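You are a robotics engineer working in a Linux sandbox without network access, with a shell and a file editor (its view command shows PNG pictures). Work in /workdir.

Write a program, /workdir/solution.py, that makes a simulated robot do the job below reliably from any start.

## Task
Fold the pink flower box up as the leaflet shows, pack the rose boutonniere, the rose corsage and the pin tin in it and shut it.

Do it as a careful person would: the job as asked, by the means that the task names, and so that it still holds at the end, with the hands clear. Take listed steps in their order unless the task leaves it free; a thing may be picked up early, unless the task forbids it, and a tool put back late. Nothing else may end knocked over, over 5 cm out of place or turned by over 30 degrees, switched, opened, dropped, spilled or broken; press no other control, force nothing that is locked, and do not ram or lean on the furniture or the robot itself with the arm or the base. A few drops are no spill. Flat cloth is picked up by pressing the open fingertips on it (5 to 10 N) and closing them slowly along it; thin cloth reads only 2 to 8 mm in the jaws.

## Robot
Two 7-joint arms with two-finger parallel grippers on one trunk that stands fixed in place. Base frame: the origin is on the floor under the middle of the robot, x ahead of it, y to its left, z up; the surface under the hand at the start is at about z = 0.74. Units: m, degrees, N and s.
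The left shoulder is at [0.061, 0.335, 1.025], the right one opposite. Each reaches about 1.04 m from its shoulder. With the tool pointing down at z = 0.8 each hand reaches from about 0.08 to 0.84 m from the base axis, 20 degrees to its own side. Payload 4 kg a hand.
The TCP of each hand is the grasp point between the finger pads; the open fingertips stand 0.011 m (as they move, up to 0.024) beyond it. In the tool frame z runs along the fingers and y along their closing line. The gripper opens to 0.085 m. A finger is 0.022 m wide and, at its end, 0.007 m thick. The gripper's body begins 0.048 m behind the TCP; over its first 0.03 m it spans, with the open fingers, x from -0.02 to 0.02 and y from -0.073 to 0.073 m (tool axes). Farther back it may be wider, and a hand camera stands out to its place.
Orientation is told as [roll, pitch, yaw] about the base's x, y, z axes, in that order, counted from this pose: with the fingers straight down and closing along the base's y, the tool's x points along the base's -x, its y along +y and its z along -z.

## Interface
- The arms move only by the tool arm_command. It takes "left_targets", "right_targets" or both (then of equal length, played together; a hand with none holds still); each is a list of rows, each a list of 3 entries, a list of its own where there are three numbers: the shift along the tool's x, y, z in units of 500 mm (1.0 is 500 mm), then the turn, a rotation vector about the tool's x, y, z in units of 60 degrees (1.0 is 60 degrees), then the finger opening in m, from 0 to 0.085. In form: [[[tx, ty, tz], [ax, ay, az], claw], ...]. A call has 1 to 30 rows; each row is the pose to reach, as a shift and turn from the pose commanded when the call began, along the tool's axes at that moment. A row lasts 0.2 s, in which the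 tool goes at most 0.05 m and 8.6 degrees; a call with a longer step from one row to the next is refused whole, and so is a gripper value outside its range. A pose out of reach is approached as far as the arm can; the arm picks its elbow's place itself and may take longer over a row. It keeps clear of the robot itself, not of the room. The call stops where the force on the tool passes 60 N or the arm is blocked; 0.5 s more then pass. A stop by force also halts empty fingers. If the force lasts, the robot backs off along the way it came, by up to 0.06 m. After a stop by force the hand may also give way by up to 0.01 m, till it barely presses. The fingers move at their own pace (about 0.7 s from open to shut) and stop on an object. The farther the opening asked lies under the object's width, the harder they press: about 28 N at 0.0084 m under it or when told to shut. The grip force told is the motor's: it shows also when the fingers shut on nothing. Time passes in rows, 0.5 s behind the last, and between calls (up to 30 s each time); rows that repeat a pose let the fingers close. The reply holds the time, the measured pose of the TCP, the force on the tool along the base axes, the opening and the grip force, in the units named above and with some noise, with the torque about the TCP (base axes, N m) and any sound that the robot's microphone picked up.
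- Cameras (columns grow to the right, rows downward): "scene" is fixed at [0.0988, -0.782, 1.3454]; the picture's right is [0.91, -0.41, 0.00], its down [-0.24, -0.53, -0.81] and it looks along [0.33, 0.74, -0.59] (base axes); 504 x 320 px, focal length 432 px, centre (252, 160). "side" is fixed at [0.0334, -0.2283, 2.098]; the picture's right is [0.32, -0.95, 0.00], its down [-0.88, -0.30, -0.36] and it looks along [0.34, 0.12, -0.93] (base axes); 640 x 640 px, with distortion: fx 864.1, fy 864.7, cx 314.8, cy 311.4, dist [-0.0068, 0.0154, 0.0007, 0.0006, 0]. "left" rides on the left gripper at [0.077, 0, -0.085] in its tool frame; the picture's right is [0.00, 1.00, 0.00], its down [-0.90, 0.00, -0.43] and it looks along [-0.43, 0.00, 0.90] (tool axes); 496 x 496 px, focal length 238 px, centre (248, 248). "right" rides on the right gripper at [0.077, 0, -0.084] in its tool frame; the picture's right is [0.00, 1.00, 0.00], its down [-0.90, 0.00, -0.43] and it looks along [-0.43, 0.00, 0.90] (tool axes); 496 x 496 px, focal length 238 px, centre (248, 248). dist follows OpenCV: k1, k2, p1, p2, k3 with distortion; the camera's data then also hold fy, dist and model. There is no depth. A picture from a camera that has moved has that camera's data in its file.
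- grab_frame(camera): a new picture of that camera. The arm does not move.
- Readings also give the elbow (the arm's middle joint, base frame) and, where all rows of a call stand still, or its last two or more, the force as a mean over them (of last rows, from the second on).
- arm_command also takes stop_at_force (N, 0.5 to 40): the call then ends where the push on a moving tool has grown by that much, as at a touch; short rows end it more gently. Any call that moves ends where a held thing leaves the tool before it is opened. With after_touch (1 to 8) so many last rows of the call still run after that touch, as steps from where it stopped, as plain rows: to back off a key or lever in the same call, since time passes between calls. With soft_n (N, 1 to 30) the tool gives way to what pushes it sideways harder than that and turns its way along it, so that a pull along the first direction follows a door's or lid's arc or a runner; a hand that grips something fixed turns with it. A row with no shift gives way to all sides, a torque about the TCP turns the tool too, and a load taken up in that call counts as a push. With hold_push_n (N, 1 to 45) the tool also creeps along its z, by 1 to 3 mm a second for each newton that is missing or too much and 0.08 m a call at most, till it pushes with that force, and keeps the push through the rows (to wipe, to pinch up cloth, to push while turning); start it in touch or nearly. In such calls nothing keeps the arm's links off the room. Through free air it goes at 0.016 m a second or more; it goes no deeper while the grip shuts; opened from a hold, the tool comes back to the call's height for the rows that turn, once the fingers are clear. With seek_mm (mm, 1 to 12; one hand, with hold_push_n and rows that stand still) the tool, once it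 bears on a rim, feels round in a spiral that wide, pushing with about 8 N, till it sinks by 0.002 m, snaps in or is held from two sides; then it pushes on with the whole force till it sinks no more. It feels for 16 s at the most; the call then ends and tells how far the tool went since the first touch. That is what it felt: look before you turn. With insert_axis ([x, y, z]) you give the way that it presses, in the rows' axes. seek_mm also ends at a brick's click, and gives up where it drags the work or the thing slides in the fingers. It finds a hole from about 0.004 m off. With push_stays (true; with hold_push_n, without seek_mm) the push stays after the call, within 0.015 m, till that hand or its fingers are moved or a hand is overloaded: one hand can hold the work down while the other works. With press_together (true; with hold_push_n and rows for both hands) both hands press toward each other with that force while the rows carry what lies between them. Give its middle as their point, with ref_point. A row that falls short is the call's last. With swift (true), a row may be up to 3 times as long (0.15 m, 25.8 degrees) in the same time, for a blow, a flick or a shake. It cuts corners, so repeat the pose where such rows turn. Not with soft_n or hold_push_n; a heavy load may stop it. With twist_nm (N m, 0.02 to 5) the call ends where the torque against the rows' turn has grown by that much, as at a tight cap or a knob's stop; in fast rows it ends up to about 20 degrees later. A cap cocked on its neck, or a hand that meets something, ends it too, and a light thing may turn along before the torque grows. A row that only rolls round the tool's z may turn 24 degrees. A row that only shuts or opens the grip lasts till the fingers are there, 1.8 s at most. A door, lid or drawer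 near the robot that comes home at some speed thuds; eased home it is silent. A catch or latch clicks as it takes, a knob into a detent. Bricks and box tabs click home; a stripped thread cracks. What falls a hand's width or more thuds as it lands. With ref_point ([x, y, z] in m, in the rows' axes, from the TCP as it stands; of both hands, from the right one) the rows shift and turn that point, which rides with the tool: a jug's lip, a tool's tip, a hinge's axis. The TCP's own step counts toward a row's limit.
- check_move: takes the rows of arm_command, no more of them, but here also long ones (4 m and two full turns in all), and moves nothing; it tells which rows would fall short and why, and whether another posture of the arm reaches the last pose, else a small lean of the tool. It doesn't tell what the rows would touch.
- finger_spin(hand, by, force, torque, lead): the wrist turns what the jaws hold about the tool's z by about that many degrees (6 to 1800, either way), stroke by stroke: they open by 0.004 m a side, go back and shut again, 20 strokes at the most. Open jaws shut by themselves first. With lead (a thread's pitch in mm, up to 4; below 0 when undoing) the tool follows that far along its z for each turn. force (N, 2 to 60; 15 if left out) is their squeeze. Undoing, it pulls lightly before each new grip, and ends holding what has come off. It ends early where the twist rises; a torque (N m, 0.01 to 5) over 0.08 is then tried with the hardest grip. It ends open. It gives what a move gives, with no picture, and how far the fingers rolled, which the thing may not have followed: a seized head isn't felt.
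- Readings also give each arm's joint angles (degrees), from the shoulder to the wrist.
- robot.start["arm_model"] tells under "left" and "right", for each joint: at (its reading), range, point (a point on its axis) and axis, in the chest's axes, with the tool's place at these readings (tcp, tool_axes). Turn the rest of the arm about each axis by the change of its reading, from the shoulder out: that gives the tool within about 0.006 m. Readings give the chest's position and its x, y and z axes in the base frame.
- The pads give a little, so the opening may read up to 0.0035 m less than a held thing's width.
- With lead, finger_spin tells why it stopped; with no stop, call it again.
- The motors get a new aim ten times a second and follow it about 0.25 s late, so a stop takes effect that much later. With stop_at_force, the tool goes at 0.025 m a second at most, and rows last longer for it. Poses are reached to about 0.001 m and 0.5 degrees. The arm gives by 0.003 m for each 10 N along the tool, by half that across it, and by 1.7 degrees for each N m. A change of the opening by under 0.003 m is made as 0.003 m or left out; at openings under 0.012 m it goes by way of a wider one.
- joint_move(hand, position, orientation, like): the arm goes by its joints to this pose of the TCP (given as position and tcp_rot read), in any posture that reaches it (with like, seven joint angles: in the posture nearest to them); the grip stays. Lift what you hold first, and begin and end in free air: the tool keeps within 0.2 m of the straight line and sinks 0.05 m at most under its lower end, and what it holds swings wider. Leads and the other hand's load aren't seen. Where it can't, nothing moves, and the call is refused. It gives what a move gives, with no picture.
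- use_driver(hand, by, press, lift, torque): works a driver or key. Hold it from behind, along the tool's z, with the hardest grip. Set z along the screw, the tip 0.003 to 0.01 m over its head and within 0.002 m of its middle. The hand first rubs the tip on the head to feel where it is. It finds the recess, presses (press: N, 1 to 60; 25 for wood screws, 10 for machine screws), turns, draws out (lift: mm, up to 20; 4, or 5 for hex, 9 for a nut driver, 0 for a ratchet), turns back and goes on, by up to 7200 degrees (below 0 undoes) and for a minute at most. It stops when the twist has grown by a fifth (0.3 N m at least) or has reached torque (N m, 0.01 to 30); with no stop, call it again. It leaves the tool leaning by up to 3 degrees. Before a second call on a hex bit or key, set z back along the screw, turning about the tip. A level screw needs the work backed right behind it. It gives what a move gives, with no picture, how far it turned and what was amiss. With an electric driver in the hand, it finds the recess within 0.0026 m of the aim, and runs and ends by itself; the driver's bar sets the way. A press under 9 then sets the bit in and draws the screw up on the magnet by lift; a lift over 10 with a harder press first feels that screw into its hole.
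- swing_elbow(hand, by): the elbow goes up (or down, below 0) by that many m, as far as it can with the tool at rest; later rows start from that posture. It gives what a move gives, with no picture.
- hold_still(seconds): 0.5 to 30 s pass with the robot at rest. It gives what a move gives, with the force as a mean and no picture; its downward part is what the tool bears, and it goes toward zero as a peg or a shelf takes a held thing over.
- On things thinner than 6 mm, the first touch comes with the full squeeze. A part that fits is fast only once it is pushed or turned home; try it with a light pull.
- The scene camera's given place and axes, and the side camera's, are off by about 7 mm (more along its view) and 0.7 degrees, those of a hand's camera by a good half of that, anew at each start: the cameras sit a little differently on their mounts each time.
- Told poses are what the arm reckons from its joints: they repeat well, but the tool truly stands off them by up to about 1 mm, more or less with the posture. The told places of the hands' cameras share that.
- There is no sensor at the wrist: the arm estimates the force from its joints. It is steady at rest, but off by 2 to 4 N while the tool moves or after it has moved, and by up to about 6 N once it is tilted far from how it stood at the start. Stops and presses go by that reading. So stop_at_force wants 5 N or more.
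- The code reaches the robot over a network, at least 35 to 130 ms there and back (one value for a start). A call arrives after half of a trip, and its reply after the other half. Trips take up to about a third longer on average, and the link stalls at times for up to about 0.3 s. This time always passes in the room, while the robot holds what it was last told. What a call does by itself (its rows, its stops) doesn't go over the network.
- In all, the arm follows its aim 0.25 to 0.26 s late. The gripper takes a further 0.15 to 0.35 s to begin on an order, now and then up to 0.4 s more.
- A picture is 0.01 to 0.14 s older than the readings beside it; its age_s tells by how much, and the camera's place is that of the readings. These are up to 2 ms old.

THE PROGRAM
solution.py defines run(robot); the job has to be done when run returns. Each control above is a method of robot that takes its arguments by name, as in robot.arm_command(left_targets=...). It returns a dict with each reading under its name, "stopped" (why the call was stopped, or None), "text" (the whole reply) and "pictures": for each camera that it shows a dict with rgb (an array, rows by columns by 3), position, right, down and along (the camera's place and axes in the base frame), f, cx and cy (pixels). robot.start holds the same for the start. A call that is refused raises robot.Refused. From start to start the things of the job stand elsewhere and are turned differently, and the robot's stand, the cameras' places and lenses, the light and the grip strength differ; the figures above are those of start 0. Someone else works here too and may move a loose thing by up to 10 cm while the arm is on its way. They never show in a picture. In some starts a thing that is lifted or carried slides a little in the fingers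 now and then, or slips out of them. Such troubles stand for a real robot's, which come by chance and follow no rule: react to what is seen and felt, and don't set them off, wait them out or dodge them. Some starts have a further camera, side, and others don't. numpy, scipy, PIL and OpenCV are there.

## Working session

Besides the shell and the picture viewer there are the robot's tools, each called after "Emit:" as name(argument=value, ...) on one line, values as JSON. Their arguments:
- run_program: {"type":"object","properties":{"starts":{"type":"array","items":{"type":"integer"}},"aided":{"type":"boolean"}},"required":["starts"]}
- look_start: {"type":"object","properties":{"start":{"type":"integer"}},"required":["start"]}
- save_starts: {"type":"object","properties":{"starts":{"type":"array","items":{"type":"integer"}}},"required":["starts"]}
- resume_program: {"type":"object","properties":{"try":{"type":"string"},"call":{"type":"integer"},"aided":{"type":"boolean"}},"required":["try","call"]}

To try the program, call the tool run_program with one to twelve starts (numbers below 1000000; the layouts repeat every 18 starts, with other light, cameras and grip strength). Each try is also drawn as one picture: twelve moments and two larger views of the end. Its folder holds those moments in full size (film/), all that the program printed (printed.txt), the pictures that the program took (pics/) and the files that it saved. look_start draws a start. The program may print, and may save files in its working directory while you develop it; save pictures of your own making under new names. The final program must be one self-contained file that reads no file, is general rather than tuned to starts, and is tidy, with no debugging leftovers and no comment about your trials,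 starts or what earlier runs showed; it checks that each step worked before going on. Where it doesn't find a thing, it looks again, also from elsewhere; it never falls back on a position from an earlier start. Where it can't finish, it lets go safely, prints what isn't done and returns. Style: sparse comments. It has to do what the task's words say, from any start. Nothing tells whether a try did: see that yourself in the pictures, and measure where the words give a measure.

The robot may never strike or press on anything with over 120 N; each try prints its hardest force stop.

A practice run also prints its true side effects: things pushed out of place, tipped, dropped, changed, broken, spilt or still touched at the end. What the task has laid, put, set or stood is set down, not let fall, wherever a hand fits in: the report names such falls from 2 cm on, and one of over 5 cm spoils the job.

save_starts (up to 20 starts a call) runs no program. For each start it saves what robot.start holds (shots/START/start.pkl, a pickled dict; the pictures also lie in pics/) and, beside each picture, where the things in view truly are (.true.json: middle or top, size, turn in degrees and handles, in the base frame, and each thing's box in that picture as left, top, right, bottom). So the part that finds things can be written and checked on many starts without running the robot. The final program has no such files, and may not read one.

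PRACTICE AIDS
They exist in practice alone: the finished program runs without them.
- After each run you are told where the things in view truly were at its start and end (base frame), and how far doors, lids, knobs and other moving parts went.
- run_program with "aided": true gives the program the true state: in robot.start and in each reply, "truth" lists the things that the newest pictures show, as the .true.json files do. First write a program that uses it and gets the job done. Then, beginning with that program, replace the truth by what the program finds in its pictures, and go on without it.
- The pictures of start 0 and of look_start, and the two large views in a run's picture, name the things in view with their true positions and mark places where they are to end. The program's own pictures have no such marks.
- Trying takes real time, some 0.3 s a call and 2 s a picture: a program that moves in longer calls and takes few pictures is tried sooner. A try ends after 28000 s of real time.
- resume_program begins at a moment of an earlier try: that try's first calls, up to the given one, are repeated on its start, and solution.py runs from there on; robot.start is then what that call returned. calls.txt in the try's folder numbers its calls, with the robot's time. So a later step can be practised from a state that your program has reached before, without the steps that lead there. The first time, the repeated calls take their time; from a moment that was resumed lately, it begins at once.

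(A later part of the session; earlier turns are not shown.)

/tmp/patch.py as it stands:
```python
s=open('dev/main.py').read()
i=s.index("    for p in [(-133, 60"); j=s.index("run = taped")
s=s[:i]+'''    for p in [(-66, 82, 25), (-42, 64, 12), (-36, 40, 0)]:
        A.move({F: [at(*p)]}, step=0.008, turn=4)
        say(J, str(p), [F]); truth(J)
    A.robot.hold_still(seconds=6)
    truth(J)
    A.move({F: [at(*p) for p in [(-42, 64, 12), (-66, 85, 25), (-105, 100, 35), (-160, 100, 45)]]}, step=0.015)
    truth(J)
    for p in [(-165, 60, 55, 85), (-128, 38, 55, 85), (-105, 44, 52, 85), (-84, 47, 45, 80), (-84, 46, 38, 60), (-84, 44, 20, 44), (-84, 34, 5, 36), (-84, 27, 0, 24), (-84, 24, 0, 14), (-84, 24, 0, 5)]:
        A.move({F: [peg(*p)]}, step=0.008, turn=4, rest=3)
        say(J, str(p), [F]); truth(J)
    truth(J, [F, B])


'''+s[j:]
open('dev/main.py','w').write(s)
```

View /tmp/a.png

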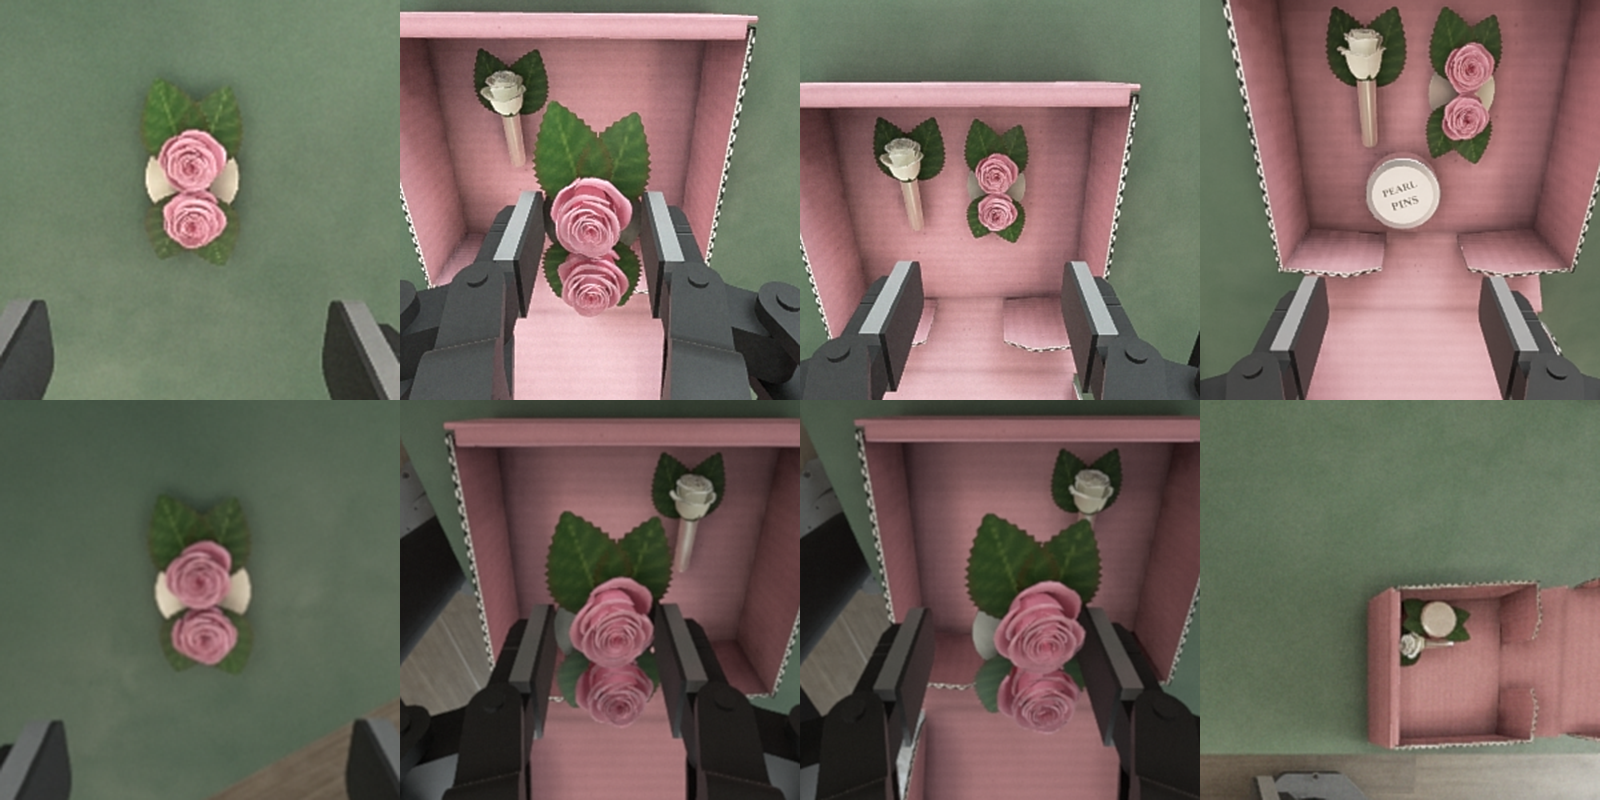

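```bash
cd /workdir; ls; wc -l src/*; cat build.sh; cat src/10_core.py
```

```text
build.sh
dev
old
pics
runs
shots
solution.py
src
start0
  275 src/10_core.py
  216 src/20_see.py
   63 src/25_plan.py
  191 src/30_bench.py
  381 src/40_fold.py
 1126 total
#!/bin/bash
# usage: [STOP=prefix] build.sh [run_dir call]   |   build.sh final
cd /workdir
if [ "$1" = final ]; then cat src/*.py > solution.py; else
if [ -n "$1" ]; then R="('$1', $2)"; else R=None; fi
{ cat src/*.py; echo; echo "RESUME = $R"; echo "STOP = '$STOP'"; cat dev/harness.py; cat dev/patch.py 2>/dev/null; } > solution.py
fi
python3 -c "import ast;ast.parse(open('solution.py').read())"
"""Folds the pink mailer box as its leaflet shows, packs the flowers and the pin tin, and shuts it."""
import math
import re
from collections import namedtuple
from functools import partial

import cv2
import numpy as np
from scipy.optimize import least_squares
from scipy.spatial.transform import Rotation as Rot

HANDS = ("left", "right")
DOWN = np.diag([-1.0, 1.0, -1.0])
AHEAD, ALONG, UP = np.eye(3)
OPEN = 0.085
TABLE = 0.74
FOLDED, STRETCHED = 0.268, 0.715  # the usable distances from shoulder to wrist
WRIST = 0.31  # from wrist to TCP

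# The blank's measures and the fingertip's thickness, in mm.
CARD = 3.0
HALF_X, HALF_Y = 86.5, 81.6
WALL, WING, FLAP = 58.4, 51.0, 49.0
EAR_Y, LID_Y, FLAP_Y, WING_X = 78.3, 139.8, 292.7, 82.1
FINGER = 7.0

# How each item looks from above (mm), where it is gripped, and where in the box the fingers set it down.
Item = namedtuple("Item", "name pink round seen_at area spread from_tail width approach grip_at place")
ITEMS = (Item("rose boutonniere", False, False, 9, (600, 1900), (3.5, 9.8), 25, 12, 36, 2, (34, -8)),
         Item("rose corsage", True, False, 20, (800, 2500), (5.0, 12.0), 0, 42, 66, 2, (-20, -18)),
         Item("pin tin", False, True, 12, (1500, 3600), (11.0, 15.0), 0, 50, 74, 5, (12, 46)))


class Trouble(Exception):
    pass


def sin(deg):
    return math.sin(math.radians(deg))


def cos(deg):
    return math.cos(math.radians(deg))


def wrap(deg):
    return (deg + 180) % 360 - 180


def bearing(v):
    return math.degrees(math.atan2(v[1], v[0]))


def unit(v):
    v = np.asarray(v, float)
    return v / np.linalg.norm(v)


def rot(axis, deg):
    return Rot.from_rotvec(unit(axis) * math.radians(deg)).as_matrix()


def from_rpy(rpy):
    return Rot.from_euler("xyz", rpy, degrees=True).as_matrix() @ DOWN


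def to_rpy(R):
    return Rot.from_matrix(R @ DOWN).as_euler("xyz", degrees=True)


def aim(along, camera):
    """Tool axes with the fingers pointing along one direction and the camera standing out toward another."""
    z = unit(along)
    x = unit(camera - z * (z @ camera))
    return np.column_stack([x, np.cross(z, x), z])


def tip_length(gap):
    """How far the fingertips stand beyond the TCP."""
    return math.sqrt(0.05715 ** 2 - (gap / 2 - 0.0052) ** 2) - 0.0328


def other(hand):
    return HANDS[hand == "left"]


class Chain:
    """An arm's kinematics, from the model that the robot tells."""

    def __init__(self, start, hand):
        model = start["arm_model"][hand]
        C, c = np.array(start["chest axes"]).T, np.array(start["chest position"])
        self.at = np.array(model["at"], float)
        self.limit = np.array(model["range"], float)
        self.point = np.array(model["point"]) @ C.T + c
        self.axis = np.array([unit(C @ a) for a in model["axis"]])
        self.tcp = C @ np.array(model["tcp"]) + c
        self.R = from_rpy(start[hand + "_tcp_rot"])
        self.side = 1 if hand == "left" else -1
        self.shoulder = self.point[1]

    def forward(self, q):
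        turns = Rot.from_rotvec(self.axis * np.radians(q - self.at)[:, None]).as_matrix()
        R, t = np.eye(3), np.zeros(3)
        points, axes = np.empty((7, 3)), np.empty((7, 3))
        for i in range(7):
            points[i], axes[i] = R @ self.point[i] + t, R @ self.axis[i]
            t = t + R @ (self.point[i] - turns[i] @ self.point[i])
            R = R @ turns[i]
        return R @ self.tcp + t, R @ self.R, points, axes

    def solve(self, p, R, seed, swivel=0.0):
        q = np.array(seed, float)
        for _ in range(60):
            fp, fR, points, axes = self.forward(q)
            e = np.r_[p - fp, 0.3 * Rot.from_matrix(R @ fR.T).as_rotvec()]
            J = np.vstack([np.cross(axes, fp - points).T, 0.3 * axes.T])
            inverse = J.T @ np.linalg.inv(J @ J.T + 1e-4 * np.eye(6))
            d = inverse @ e + (np.eye(7) - inverse @ J)[:, 2] * math.radians(swivel - q[2]) * 0.5
            if np.linalg.norm(e) < 3e-4 and np.abs(d).max() < 3e-3:
                break
            q += np.degrees(d * min(1, 0.5 / np.abs(d).max()))
        return q, float(np.linalg.norm(e))

    def wrist(self, p, R):
        return p - WRIST * R[:, 2] - self.shoulder

    def strain(self, p, R):
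        """How far a pose lies beyond the arm's reach, or (below 0) too near its shoulder."""
        extent = np.linalg.norm(self.wrist(p, R))
        return extent - np.clip(extent, FOLDED, STRETCHED)

    def roll(self, p, R):
        """How far the camera is turned from pointing away from the shoulder; the last joint ends near 180."""
        return wrap(bearing(R[:, 0]) - bearing(self.wrist(p, R)))

    def within(self, p, R):
        """The nearest place at the same height that is in reach."""
        for _ in range(3):
            p = p - self.strain(p, R) * unit(self.wrist(p, R) * (1, 1, 0))
        return p

    def posture(self, p, R):
        """Elbow-up joint angles for a pose, or None."""
        for swivel in (0, -25, 25):
            for roll in (90, -90):
                q, e = self.solve(p, R, [-self.side * bearing(self.wrist(p, R)), 25, swivel, 85, 0, 70, roll], swivel)
                q = wrap(q)
                if e < 2e-3 and np.all(q > self.limit[:, 0] + 3) and np.all(q < self.limit[:, 1] - 3):
                    return q
        return None


class Arms:
    """Moves both hands through poses (position, axes, opening) given in the base frame."""

    def __init__(self, robot):
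        self.robot = robot
        self.last = robot.start
        self.chain = {h: Chain(robot.start, h) for h in HANDS}
        self.cmd = {h: self.pose(h) for h in HANDS}
        self.claw = {h: min(OPEN, self.gap(h)) for h in HANDS}
        self.clicks = 0
        self.carrier = None

    def pose(self, hand):
        return np.array(self.last[hand + "_position"], float), from_rpy(self.last[hand + "_tcp_rot"])

    def gap(self, hand):
        return self.last[hand + "_finger_gap"]

    def force(self, hand):
        return np.array(self.last[hand + "_wrist_force"], float)

    def _steps(self, hand, way, step, turn):
        (p, R), claw, poses = self.cmd[hand], self.claw[hand], []
        for q, S, c in way:
            spin = Rot.from_matrix(R.T @ S).as_rotvec()
            n = max(1, math.ceil(max(np.linalg.norm(q - p) / step, math.degrees(np.linalg.norm(spin)) / turn) - 1e-6))
            poses += [(p + (q - p) * k, R @ Rot.from_rotvec(spin * k).as_matrix(), claw + (c - claw) * k)
                      for k in np.arange(1, n + 1) / n]
            p, R, claw = q, S, c
        return poses

    def _rows(self, hand, poses):
        p, R = self.cmd[hand]
        return [[(R.T @ (q - p) / 0.5).tolist(), (Rot.from_matrix(R.T @ S).as_rotvec() / math.radians(60)).tolist(),
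                 float(np.clip(c, 0, OPEN))] for q, S, c in poses]

    def move(self, ways, step=0.03, turn=7.0, rest=0, touch=False, **options):
        """Any stop raises Trouble, but for the touch that is asked for and for card that springs from the fingers."""
        paths = {h: self._steps(h, way, step, turn) for h, way in ways.items()}
        n = max(map(len, paths.values())) + rest
        for path in paths.values():
            path += [path[-1]] * (n - len(path))
        done = 0
        while done < n:
            end = done + (n - done) // math.ceil((n - done) / 30)
            self.last = self.robot.arm_command(**{h + "_targets": self._rows(h, path[done:end]) for h, path in paths.items()}, **options)
            self.clicks += self.last["text"].count("click")
            for h, path in paths.items():
                q, S, self.claw[h] = path[end - 1]
                self.cmd[h] = q, S
            stop = self.last["stopped"] or "out of reach" in self.last["text"] and "a place is out of reach"
            if stop:
                aims = dict(self.cmd)
                self.cmd.update({h: self.pose(h) for h in (HANDS if self.last["stopped"] else paths)})
                if touch and "force on the tool changed" in stop:
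                    return
                if self.carrier or "held thing" not in stop:
                    raise Trouble(stop)
                # A stop slackens both hands, so the one that presses the card down has to be aimed anew.
                paths = {h: paths.get(h) or [(*aims[h], self.claw[h])] * n for h in HANDS}
                end = min(done + int(re.search(r"row (\d+)", stop)[1]), n - 1)
            done = end

    def travel(self, hand, p, R):
        """Goes round the shoulder to a pose, rolling the wrist the way that its range allows."""
        chain, ends, tilts = self.chain[hand], [], []
        for q, S in (self.cmd[hand], (p, R)):
            wrist = chain.wrist(q, S)
            ends.append([np.linalg.norm(wrist[:2]), bearing(wrist), q[2], chain.roll(q, S)])
            tilts.append(rot(UP, -bearing(S[:, 0])) @ S)
        change, tilt = np.subtract(ends[1], ends[0]), Rot.from_matrix(tilts[0].T @ tilts[1]).as_rotvec()
        rows = max(np.linalg.norm(p - self.cmd[hand][0]) / 0.035, abs(change[1] + change[3]) / 7, 1)
        way = []
        for k in np.linspace(0, 1, math.ceil(rows) + 1)[1:]:
            radius, side, z, roll = ends[0] + change * k
            S = rot(UP, side + roll) @ tilts[0] @ Rot.from_rotvec(tilt * k).as_matrix()
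            x, y, _ = chain.shoulder + radius * np.array([cos(side), sin(side), 0]) + WRIST * S[:, 2]
            way.append((np.array([x, y, z]), S, self.claw[hand]))
        self.move({hand: way}, step=0.045, turn=8.4, rest=1)

    def lift(self, hand, z):
        p, R = self.cmd[hand]
        self.move({hand: [(self.chain[hand].within(np.array([p[0], p[1], z]), R), R, self.claw[hand])]})

    def shift(self, hand, by, step=0.03, rest=0):
        p, R = self.cmd[hand]
        self.move({hand: [(p + by, R, self.claw[hand])]}, step, rest=rest)

    def grip(self, hand, gap):
        self.claw[hand] = gap
        self.move({hand: [(*self.cmd[hand], gap)]}, rest=5)

    def swing(self, hand, p, R):
        """Goes to a pose in free air by the joints, into an elbow-up posture."""
        like = self.chain[hand].posture(p, R)
        if like is None:
            raise Trouble("a place is out of reach")
        self.last = self.robot.joint_move(hand=hand, position=p.tolist(), orientation=to_rpy(R).tolist(), like=like.tolist())
        self.cmd[hand] = self.pose(hand) if self.last["stopped"] else (p, R)


class Frame:
    """The box's axes, in mm: origin under the middle of its floor, Y toward the lid, X across, away from the robot."""

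    def __init__(self, origin, heading):
        self.origin = np.array(origin, float)
        self.heading = wrap(heading)
        Y = np.array([cos(heading), sin(heading), 0.0])
        self.M = np.column_stack([np.cross(Y, UP) * np.sign(Y[1]), Y, UP])

    def point(self, P):
        return self.origin + np.asarray(P, float) @ self.M.T / 1000

    def local(self, p):
        return (np.asarray(p, float) - self.origin) @ self.M * 1000

    def pose(self, tip, along, camera, gap=0.0):
        R = aim(self.M @ along, self.M @ camera)
        return self.point(tip) - R[:, 2] * tip_length(gap), R, gap

    def toward(self, goal, slide, turn):
        return Frame(self.origin + (goal.origin - self.origin) * slide, self.heading + wrap(goal.heading - self.heading) * turn)
```

```bash
cd /workdir; cat src/20_see.py
```

```text
def mirrored(points):
    return points + [(-x, y) for x, y in points[::-1]]


def blank_panels():
    """Name: (parent, direction from its crease, the crease's distance from the middle, outline), as the blank lies flat."""
    panels = {
        "base": (None, (0, 1), 0, mirrored([(HALF_X, -HALF_Y), (HALF_X, HALF_Y)])),
        "front": ("base", (0, -1), HALF_Y, mirrored([(86, -139.5), (86, -HALF_Y)])),
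        "top": ("front", (0, -1), 139.5, mirrored([(83, -146.2), (83, -139.5)])),
        "inner": ("top", (0, -1), 146.2, mirrored([(80.8, -201.3), (83.3, -146.2)])),
        "back": ("base", (0, 1), HALF_Y, mirrored([(86, HALF_Y), (86, LID_Y)])),
        "lid": ("back", (0, 1), LID_Y, mirrored([(WING_X, LID_Y), (WING_X, FLAP_Y)])),
        "flap": ("lid", (0, 1), FLAP_Y, mirrored([(78, FLAP_Y), (66, FLAP_Y + FLAP)]))}
    wing = [(WING_X, 145), (92, 147), (101, 153), (110, 163), (120.5, 178), (132.1, 199), (132.1, 266), (WING_X, 286)]
    for s in (-1, 1):
        edge = s * 144.4
        panels["tab", s] = ("inner", (0, -1), 201, [(30 * s, -201), (65 * s, -201), (65 * s, -204), (30 * s, -204)])
        panels["side", s] = ("base", (s, 0), HALF_X, [(s * HALF_X, -EAR_Y), (edge, -EAR_Y), (edge, EAR_Y), (s * HALF_X, EAR_Y)])
        panels["wing", s] = ("lid", (s, 0), WING_X, [(s * x, y) for x, y in wing])
        for e in (-1, 1):
            ear = [(89.5, EAR_Y), (142.5, EAR_Y), (142.5, 117), (132, 138), (89.5, 138)]
            panels["ear", s, e] = (("side", s), (0, e), EAR_Y, [(s * x, e * y) for x, y in ear])
    return panels


PANELS = blank_panels()


def slabs(angles):
    """The corners of every panel, in the box's frame, with the creases folded by these angles."""
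    placed, corners = {None: (np.eye(3), np.zeros(3))}, {}
    for name, (parent, out, crease, outline) in PANELS.items():
        R, t = placed[parent]
        if angles.get(name):
            pivot = np.array([out[0] * crease, out[1] * crease, CARD / 2])
            S = rot([out[1], -out[0], 0], angles[name])
            R, t = R @ S, t + R @ (pivot - S @ pivot)
        placed[name] = R, t
        corners[name] = np.array([(x, y, z) for z in (0 if angles else 2, CARD) for x, y in outline]) @ R.T + t
    R, t = placed["back" if angles.get("tipped") else "base"]
    return {name: (points - t) @ R for name, points in corners.items()}


class View:
    """A hand camera's picture. Its mount is the camera's error: a shift in mm and a turn in degrees, in its own axes."""

    def __init__(self, picture, hand, mounts):
        self.hand, self.mounts = hand, mounts
        self.position = np.array(picture["position"], float)
        self.axes = np.array([picture[k] for k in ("right", "down", "along")], float)
        self.focal = np.array([picture["f"], picture.get("fy", picture["f"])])
        self.centre = np.array([picture["cx"], picture["cy"]]) - 0.5
        self.rgb = cv2.GaussianBlur(np.asarray(picture["rgb"], np.float32), (0, 0), 0.7) + 4
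        r, g, b = self.rgb.transpose(2, 0, 1)
        self.red = r - g
        self.hue = np.log(r * b / g ** 2)
        self.leaf = self.hue < -0.65
        self.green = (self.hue < -0.17) & ~self.leaf & (r < g) & (g > 30)
        self.pink = (self.hue > 0.1) & (r > 1.1 * g) & (r > 50)
        self.clear = np.ones(r.shape, np.uint8)
        fingers = np.array([(0, 1), (0, 0.9), (0.33, 0.67), (0.41, 0.67), (0.425, 0.54), (0.575, 0.54), (0.59, 0.67), (0.67, 0.67), (1, 0.9), (1, 1)])
        cv2.fillPoly(self.clear, [np.int32(fingers * r.shape[::-1])], 0)

    def project(self, p):
        mount = self.mounts[self.hand]
        c = ((p - self.position) @ self.axes.T - mount[:3] / 1000) @ Rot.from_rotvec(np.radians(mount[3:])).as_matrix()
        return self.centre + self.focal * c[..., :2] / np.maximum(c[..., 2:], 0.02)

    def onto_table(self, p):
        return self.position + (p - self.position) * (self.position[2] - TABLE) / np.maximum(self.position[2] - p[:, 2:], 0.03)

    def sample(self, layer, pixels, beyond=0.0):
        return cv2.remap(np.asarray(layer, np.float32), np.float32(pixels), None, cv2.INTER_LINEAR, borderValue=beyond)

    def silhouette(self, box, corners):
        mask = np.zeros(self.hue.shape, np.uint8)
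        for points in corners:
            cv2.fillConvexPoly(mask, cv2.convexHull(np.int32(self.project(box.point(points)) * 16)), 1, shift=4)
        return mask

    def edges(self, box, angles, span):
        """Pairs places on the box's outline with where its pink meets the table's green; also counts the places in view."""
        corners = slabs(angles)
        rows, first = [], 0
        for points in corners.values():
            pixels = self.project(box.point(points))
            hull = cv2.convexHull(np.float32(pixels), returnPoints=False)[:, 0]
            for i, j in zip(hull, np.roll(hull, -1)):
                d = pixels[j] - pixels[i]
                n = min(int(np.linalg.norm(d) / 4), 60)
                rows += [(first + i, first + j, (k + 0.5) / n, *unit([d[1], -d[0]])) for k in range(n)]
            first += len(points)
        rows = np.array(rows)
        ends, share, normal = rows[:, :2].astype(int), rows[:, 2:3], rows[:, 3:]
        at = self.project(box.point(between(corners, ends, share)))
        steps = np.arange(-span - 3, span + 3.1, 0.5)
        line = at[:, None] + normal[:, None] * steps[:, None]
        exposed = self.sample(self.silhouette(box, corners.values()), line, 1)[:, (steps > 2) & (steps < 6)].max(1) == 0
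        exposed &= self.sample(self.clear, line).min(1) > 0.99
        red, pink, green = (self.sample(layer, line) for layer in (self.red, self.pink, self.green))
        fall = (red[:, 4:-8] - red[:, 8:-4]) * (pink[:, :-12] > 0.5) * (green[:, 12:] > 0.5)
        k = fall.argmax(1)
        part = red[np.arange(len(at))[:, None], k[:, None] + np.arange(13)]
        inside = np.clip((part - part[:, -1:]) / np.maximum(part[:, :1] - part[:, -1:], 1), 0, 1)
        seen = at + normal * (steps[k] + 0.5 * (inside.sum(1) - 0.5))[:, None]
        keep = exposed & (fall.max(1) > 12)
        in_view = keep | exposed & ((pink + green)[:, [0, -1]].min(1) > 0.5)
        return ends[keep], share[keep], normal[keep], seen[keep], int(in_view.sum())

    def shows_out(self, box, angles, rival):
        """Of the pixels where card would stand out at the rival angles, how many show card, and how many there are."""
        folded = cv2.dilate(self.silhouette(box, slabs(angles).values()), np.ones((7, 7), np.uint8))
        region = (self.silhouette(box, slabs({**angles, **rival}).values()) > folded) & (self.clear > 0)
        return np.array([self.pink[region].sum(), region.sum()])


def between(corners, ends, share):
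    points = np.vstack(list(corners.values()))
    return points[ends[:, 0]] * (1 - share) + points[ends[:, 1]] * share


def fit_box(views, box, angles, free=(), mounts=None):
    """Lays the box's outline on the pictures; frees its place, some creases and, if given, the cameras' mounts.

    Returns the place, the angles and the share of the outline that was found there."""
    def unpack(x):
        if mounts:
            mounts.update(zip(HANDS, x[-12:].reshape(2, 6)))
        return Frame([x[0] / 1000, x[1] / 1000, TABLE], x[2]), {**angles, **dict(zip(free, x[3:]))}

    def misses(x):
        place, folds = unpack(x)
        corners = slabs(folds)
        return np.concatenate([((view.project(place.point(between(corners, ends, share))) - seen) * normal).sum(1)
                               for view, (ends, share, normal, seen, _) in zip(views, pairs)])

    x = np.r_[box.origin[:2] * 1000, box.heading, [angles[n] for n in free], np.zeros(12 if mounts else 0)]
    weight = np.r_[0.2, 0.2, 0.4, [0.25] * len(free), [0.3, 0.3, 0.15, 3, 3, 3] * 2 if mounts else []]
    start = x.copy()
    for span in (14, 7, 3, 3):
        pairs = [view.edges(*unpack(x), span) for view in views]
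        x = least_squares(lambda x: np.r_[misses(x), (x - start) * weight], x, loss="cauchy", f_scale=span / 5, x_scale="jac", max_nfev=10).x
    found = (np.abs(misses(x)) < 2).sum() / max(60, sum(p[-1] for p in pairs))
    return (*unpack(x), found)


class Chart:
    """A grid on a level plane, onto which pictures are laid."""

    def __init__(self, low, high, cell, height=0.0):
        self.low, self.cell = np.array(low, float), cell
        x, y = np.meshgrid(*(np.arange(a, b, cell) for a, b in zip(low, high)))
        self.points = np.dstack([x, y, np.full(x.shape, TABLE + height)])

    def lay(self, view, layer):
        return view.sample(layer, view.project(self.points))

    def index(self, p):
        return (np.asarray(p)[..., :2] - self.low) / self.cell

    def cover(self, shapes):
        mask = np.zeros(self.points.shape[:2], np.uint8)
        for points in shapes:
            cv2.fillConvexPoly(mask, cv2.convexHull(np.int32(self.index(points) * 16)), 1, shift=4)
        return mask


def search_box(views, near, angles, headings):
    """The box's rough place, by matching its shape all over the table, at these headings."""
    chart, stamp = Chart((-0.3, -1.1), (1.3, 1.1), 0.008), Chart((-0.36, -0.36), (0.361, 0.361), 0.008)
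    votes = [chart.lay(v, v.clear * (v.pink * 1.0 - v.green)) for v in views]
    corners, best = slabs(angles).values(), (-np.inf, None)
    for heading in headings:
        box, scores = Frame(near, heading), 0
        for view, vote in zip(views, votes):
            shape = stamp.cover(view.onto_table(box.point(points)) - box.origin for points in corners)
            scores = scores + cv2.matchTemplate(vote, np.float32(shape), cv2.TM_CCORR)
        _, score, _, (column, row) = cv2.minMaxLoc(scores)
        if score > best[0]:
            best = score, Frame(chart.points[row, column] + (0.36, 0.36, 0), heading)
    return best[1]


def spot_items(view, box, angles, item):
    """The places and directions (toward the head) of what looks like this item."""
    centre = view.position[:2]
    chart = Chart(centre - 0.5, centre + 0.5, 0.0015, item.seen_at / 1000)
    grown = cv2.dilate(view.silhouette(box, slabs(angles).values()), np.ones((9, 9), np.uint8))
    level = np.median(view.rgb[view.green][:, 0]) if view.green.any() else 255
    pale = (np.abs(view.hue) < 0.17) & (view.rgb[..., 0] > 1.2 * level)
    mask = np.uint8(chart.lay(view, (view.pink if item.pink else pale) & (view.clear > grown)) > 0.5)
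    ground = chart.lay(view, view.green | view.leaf) > 0.5
    whole = chart.lay(view, view.clear) > 0.99
    found = []
    for contour in cv2.findContours(cv2.morphologyEx(mask, cv2.MORPH_CLOSE, np.ones((3, 3))), cv2.RETR_EXTERNAL, cv2.CHAIN_APPROX_NONE)[0]:
        if not item.area[0] < cv2.contourArea(contour) * 1.5 ** 2 < item.area[1]:
            continue
        blob = cv2.drawContours(np.zeros_like(mask), [contour], 0, 1, -1)
        inner, outer = (cv2.dilate(blob, np.ones((n, n))) for n in (5, 11))
        points = chart.points[blob > 0][:, :2]
        middle = points.mean(0)
        spread, axes = np.linalg.eigh(np.cov((points - middle).T * 1000))
        if ground[outer > inner].mean() < 0.45 or not whole[inner > 0].all() or not item.spread[0] < spread[0] ** 0.5 < item.spread[1]:
            continue
        axis = axes[:, 1]
        along = (points - middle) @ axis
        if (along ** 3).sum() > 0:
            axis, along = -axis, -along
        if item.from_tail:
            stem = points[along < along.min() + 0.03]
            middle = stem.mean(0) + axis * (item.from_tail / 1000 - 0.015)
        found.append((np.array([*middle, TABLE]), np.array([*axis, 0])))
    return found
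```

```bash
cd /workdir; cat src/25_plan.py src/30_bench.py
```

```text
class Ground:
    """Where the table is bare, the blank's own place included."""

    def __init__(self, views, box):
        self.chart = Chart((-0.1, -1.0), (1.3, 1.0), 0.004)
        x = self.chart.points[..., 0]
        votes = 0
        for view in views:
            steepness = (view.position[2] - TABLE) / np.linalg.norm(self.chart.points - view.position, axis=2)
            votes = votes + self.chart.lay(view, view.clear * (view.green - 0.7)) * steepness ** 10
        bare = np.uint8(votes > 0)
        blank = cv2.dilate(self.chart.cover(box.point(points) for points in slabs({}).values()), np.ones((5, 5)))
        self.edge = np.percentile(x[cv2.morphologyEx(bare, cv2.MORPH_OPEN, np.ones((7, 7))) > 0], 0.3)
        free = cv2.morphologyEx(bare | blank | (x < self.edge + 0.02), cv2.MORPH_CLOSE, np.ones((3, 3)))
        self.distance = cv2.distanceTransform(free, cv2.DIST_L2, 5) * 4

    def room(self, points):
        """The distance to the nearest thing, in mm."""
        index = np.clip(np.int32(self.chart.index(points) + 0.5), 0, np.array(self.distance.shape[::-1]) - 1)
        return self.distance[index[..., 1], index[..., 0]]


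OUTLINE = np.array([(*np.add(np.multiply(a, 1 - k), np.multiply(b, k)), 0) for *_, corners in PANELS.values()
                    for a, b in zip(corners, corners[1:] + corners[:1]) for k in (0, 0.25, 0.5, 0.75)])
# Where fingers go down beside the blank: X, Y and the room that they need.
LANDINGS = np.array([(0, -222, 30), (0, 362, 30), (-160, 0, 30), (-160, -50, 30), (160, 0, 50), (160, -50, 50),
                     (-150, 230, 40), (150, 235, 50)])
# The nearest and farthest places that the hand from the front and the hand from the lid have to reach.
REACHED = np.array([[(-160, -45, 0), (-125, -135, 0), (160, 0, 0), (0, 170, 0)],
                    [(-125, 135, 0), (0, 400, 0), (150, 215, 0), (60, 20, 0)]])


def plan_slide(ground, box, shoulders):
    """The places through which to slide the blank so that the hands have room and reach all round it; none if it lies well."""
    side = np.sign(box.heading)

    def cost(origins, heading):
        def at(points):
            return origins[:, None] + Frame((0, 0, 0), heading).point(points)

        cramped = np.hstack([16 - ground.room(at(OUTLINE)), LANDINGS[:, 2] - ground.room(at(LANDINGS * (1, 1, 0)))])
        spans = np.hstack([np.linalg.norm((at(points) - s)[..., :2], axis=2) for points, s in zip(REACHED, shoulders)])
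        strained = np.maximum(FOLDED - spans, spans - STRETCHED) + 0.015
        x, y, _ = origins.T
        faults = [cramped.max(1), 500 * strained.max(1), 1000 * (ground.edge + 0.105 - x)]
        return np.maximum(faults, 0).sum(0) + ((x - 0.45) / 0.05) ** 2 + ((side * y + 0.06) / 0.05) ** 2 + ((side * heading - 90) / 8) ** 2

    origins = Chart((0.34, -0.2), (0.63, 0.2), 0.01).points.reshape(-1, 3)
    goals = [(c, origin, heading) for heading in side * np.arange(78, 103, 6) for c, origin in zip(cost(origins, heading), origins)]
    limit = cost(box.origin[None], box.heading)[0] - 2.5
    needed = min(12, ground.room(box.point(OUTLINE)).min() - 1)
    for c, origin, heading in sorted(goals, key=lambda goal: goal[0])[:400]:
        goal = Frame(origin, heading)
        n = math.ceil(np.linalg.norm(origin - box.origin) / 0.008 + abs(wrap(heading - box.heading)) / 1.5) + 2
        if c > limit or n < 6:
            break
        for early, late in ((1, 1), (2, 1), (1, 2)):
            way = [box.toward(goal, min(1, k * early), min(1, k * late)) for k in np.linspace(0, 1, n)[1:]]
            if all(ground.room(place.point(OUTLINE)).min() >= needed for place in way):
                return way
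    return []


# Places high over the table to look from: x, y to either side, and the tilt outward.
LOOKOUTS = ((0.42, 0.36, 20), (0.42, 0.30, -5), (0.46, 0.52, 10), (0.46, 0.17, 10))
HIGH = TABLE + 0.38


class Bench:
    """Both hands and their cameras at the box. One hand comes from the box's front, the other from its lid."""

    def __init__(self, robot):
        self.arms = Arms(robot)
        self.mounts = {h: np.zeros(6) for h in HANDS}
        self.bias = {h: np.zeros(3) for h in HANDS}
        self.box = self.ground = self.holding = self.coming = None
        self.angles = {}
        self.headward = True

    @property
    def front(self):
        return "right" if self.box.heading > 0 else "left"

    @property
    def back(self):
        return other(self.front)

    def end(self, hand):
        return -1 if hand == self.front else 1

    def finger(self, hand, tip, lean=0.0, box=None):
        """Shut jaws, across the box, leaning toward the hand's own end as nearly by this much as the arm allows."""
        e, chain, poses = self.end(hand), self.arms.chain[hand], []
        for a in [lean] + sorted(range(-8, 40), key=lambda a: abs(a - lean)):
            corner = UP * 11 * (abs(sin(a)) - sin(lean))
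            poses.append((box or self.box).pose(tip + corner, [0, -e * sin(a), -cos(a)], [0, e * cos(a), -sin(a)]))
            if not chain.strain(*poses[-1][:2]):
                break
        return min(poses, key=lambda pose: abs(chain.strain(*pose[:2])))

    def lead(self, hand, y, z, lean):
        """The same on the box's middle line, placed by the fingertips' leading edge."""
        return self.finger(hand, np.array([0, y + 11 * self.end(hand) * cos(lean), z - 11 * sin(lean)]), lean)

    def lengthwise(self, y, z, lean=0.0, gap=0.0):
        """The front hand with its jaws closing along the box, placed by the leading finger's outer corner."""
        u = np.array([0, cos(lean), sin(lean)])
        return self.box.pose(np.array([0, y, z]) - u * (gap / 2 + FINGER), [0, sin(lean), -cos(lean)], AHEAD, gap / 1000)

    def astride(self, y, z, lean, gap):
        """The same, placed by the trailing finger's inner corner."""
        return self.lengthwise(y + (gap + FINGER) * cos(lean), z + (gap + FINGER) * sin(lean), lean, gap)

    def tip(self, hand, commanded=False):
        p, R = self.arms.cmd[hand] if commanded else self.arms.pose(hand)
        return self.box.local(p + R[:, 2] * tip_length(self.arms.claw[hand]))

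    def force(self, hand):
        return self.box.M.T @ (self.arms.force(hand) - self.bias[hand])

    def tare(self, hand):
        self.bias[hand] = self.arms.force(hand)

    def nudge(self, hand, by, step=0.004):
        self.arms.shift(hand, self.box.M @ np.asarray(by, float) / 1000, step, rest=2)

    def bear(self, hand, want):
        for _ in range(4):
            miss = self.force(hand) - want
            if np.abs(miss).max() < 2.5:
                break
            self.nudge(hand, np.clip(miss * [0.7, 0.7, 0.5], -8, 8))

    def rise(self, hand, z):
        height = self.tip(hand, True)[2]
        if height < z:
            self.arms.lift(hand, self.arms.cmd[hand][0][2] + (z - height) / 1000)

    def land(self, hand, pose_at):
        """Brings the fingertips down beside the card, till they just touch the table or, beyond its edge, a little lower."""
        self.arms.move({hand: [pose_at(200), pose_at(40)]})
        self.arms.move({hand: [pose_at(4)]}, rest=2, stop_at_force=9)
        self.tare(hand)
        self.nudge(hand, (0, 0, -4.5))
        for _ in range(4):
            if self.force(hand)[2] > (2 if self.tip(hand)[2] < 0 else 5):
                break
            self.nudge(hand, (0, 0, -1))

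    def push_edge(self, hand, inward, newtons, farthest):
        """Pushes on till the card pushes back this hard; tells whether it did within so many mm."""
        start = self.tip(hand)
        for _ in range(12):
            miss = newtons + self.force(hand) @ inward
            if miss < 1.5:
                return True
            if (self.tip(hand) - start) @ inward > farthest:
                break
            self.nudge(hand, inward * min(0.6 * miss, 7.0))
        return False

    def ready(self, hand):
        """Lifts a hand off the box, to where its camera looks along it."""
        if self.holding and self.holding[0] == hand:
            self.holding = None
        self.rise(hand, 90)
        self.rise(hand, 200)
        p, R, _ = self.finger(hand, (0, -130, 200) if hand == self.front else (0, 300, 230), 20)
        self.arms.travel(hand, p, R)
        if self.arms.claw[hand] and hand != self.arms.carrier:
            self.arms.grip(hand, 0)

    def hands_off(self):
        if self.holding:
            self.ready(self.holding[0])

    def hold(self, hand, y, want):
        """Presses the card down on its middle line with this force."""
        if self.holding != (hand, y):
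            self.hands_off()
            self.ready(other(hand))
            self.arms.travel(hand, *self.finger(hand, (0, y, 200), 20)[:2])
            self.arms.move({hand: [self.finger(hand, (0, y, 90), 20)]}, rest=1)
            self.locate(*HANDS)
            self.arms.move({hand: [self.finger(hand, (0, y, 70), 20), self.finger(hand, (0, y, 12), 20)]}, rest=2, stop_at_force=9)
            self.tare(hand)
            self.nudge(hand, (0, 0, -9))
            self.holding = hand, y
            self.bear(hand, want)
            self.locate(other(hand))
            if np.linalg.norm(self.tip(hand)[:2] - (0, y)) > 10:
                raise Trouble("the box has moved")
        self.bear(hand, want)

    def withdraw(self):
        """Backs both hands off along their fingers and lifts them well over the box."""
        self.holding = None
        for hand in HANDS:
            p, R = self.arms.cmd[hand]
            if p[2] < TABLE + 0.24:
                self.arms.move({hand: [(self.arms.chain[hand].within(p - 0.07 * R[:, 2], R), R, self.arms.claw[hand])]})
                self.arms.lift(hand, max(TABLE + 0.26, self.arms.cmd[hand][0][2]))

    def look(self, hand):
        return View(self.arms.robot.grab_frame(camera=hand)["pictures"][hand], hand, self.mounts)

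    def survey(self, lookout, go=None):
        x, y, tilt = lookout
        A = self.arms
        for hand in sorted(HANDS, key=lambda h: A.cmd[h][0][1] * A.chain[h].side):
            (go or A.travel)(hand, np.array([x, y * A.chain[hand].side, HIGH]), aim([sin(tilt), 0, -cos(tilt)], AHEAD))
            if A.claw[hand] and hand != self.arms.carrier:
                A.grip(hand, 0)
        return [self.look(hand) for hand in HANDS]

    def fit(self, views, box, angles):
        locked = angles.get("front") == 90
        loose = [name for name in angles if name in ("back", "lid", "flap") or name[0] == "wing"
                 or not locked and (name in ("front", "inner") or name[0] == "side")]
        return fit_box(views, box, angles, loose)

    def locate(self, *hands):
        views = [self.look(hand) for hand in hands]
        box, angles, found = self.fit(views, self.box, self.angles)
        if found < 0.6:
            raise Trouble("the box isn't seen where it should be")
        self.box, self.angles = box, angles
        return views

    def confirm(self, hand, folded, slack):
        """Looks whether the creases have stayed at these angles rather than the slack ones."""
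        angles = {**self.angles, **folded}
        self.rise(hand, 90)
        self.rise(hand, 200)
        counts = self.look(hand).shows_out(self.box, angles, slack)
        self.ready(hand)
        card, seen = counts + self.look(hand).shows_out(self.box, angles, slack)
        if card >= 0.4 * seen:
            raise Trouble("the card hasn't stayed as it was folded")
        self.angles = angles

    def find_box(self):
        """Looks for the box all over the table, as it was last seen or as the work in hand would leave it."""
        near, headings = (self.box.origin, self.box.heading + np.arange(-36, 37, 6)) if self.box else ((0.5, 0, TABLE), range(0, 360, 6))
        for lookout in LOOKOUTS:
            views = self.survey(lookout)
            states = [self.angles] + ([{**self.angles, **self.coming}] if self.coming else [])
            box, angles, found = max((self.fit(views, search_box(views, near, a, headings), a) for a in states), key=lambda fit: fit[2])
            if found > 0.5:
                self.box, self.angles = box, angles
                return views
        raise Trouble("the box isn't to be seen")
```

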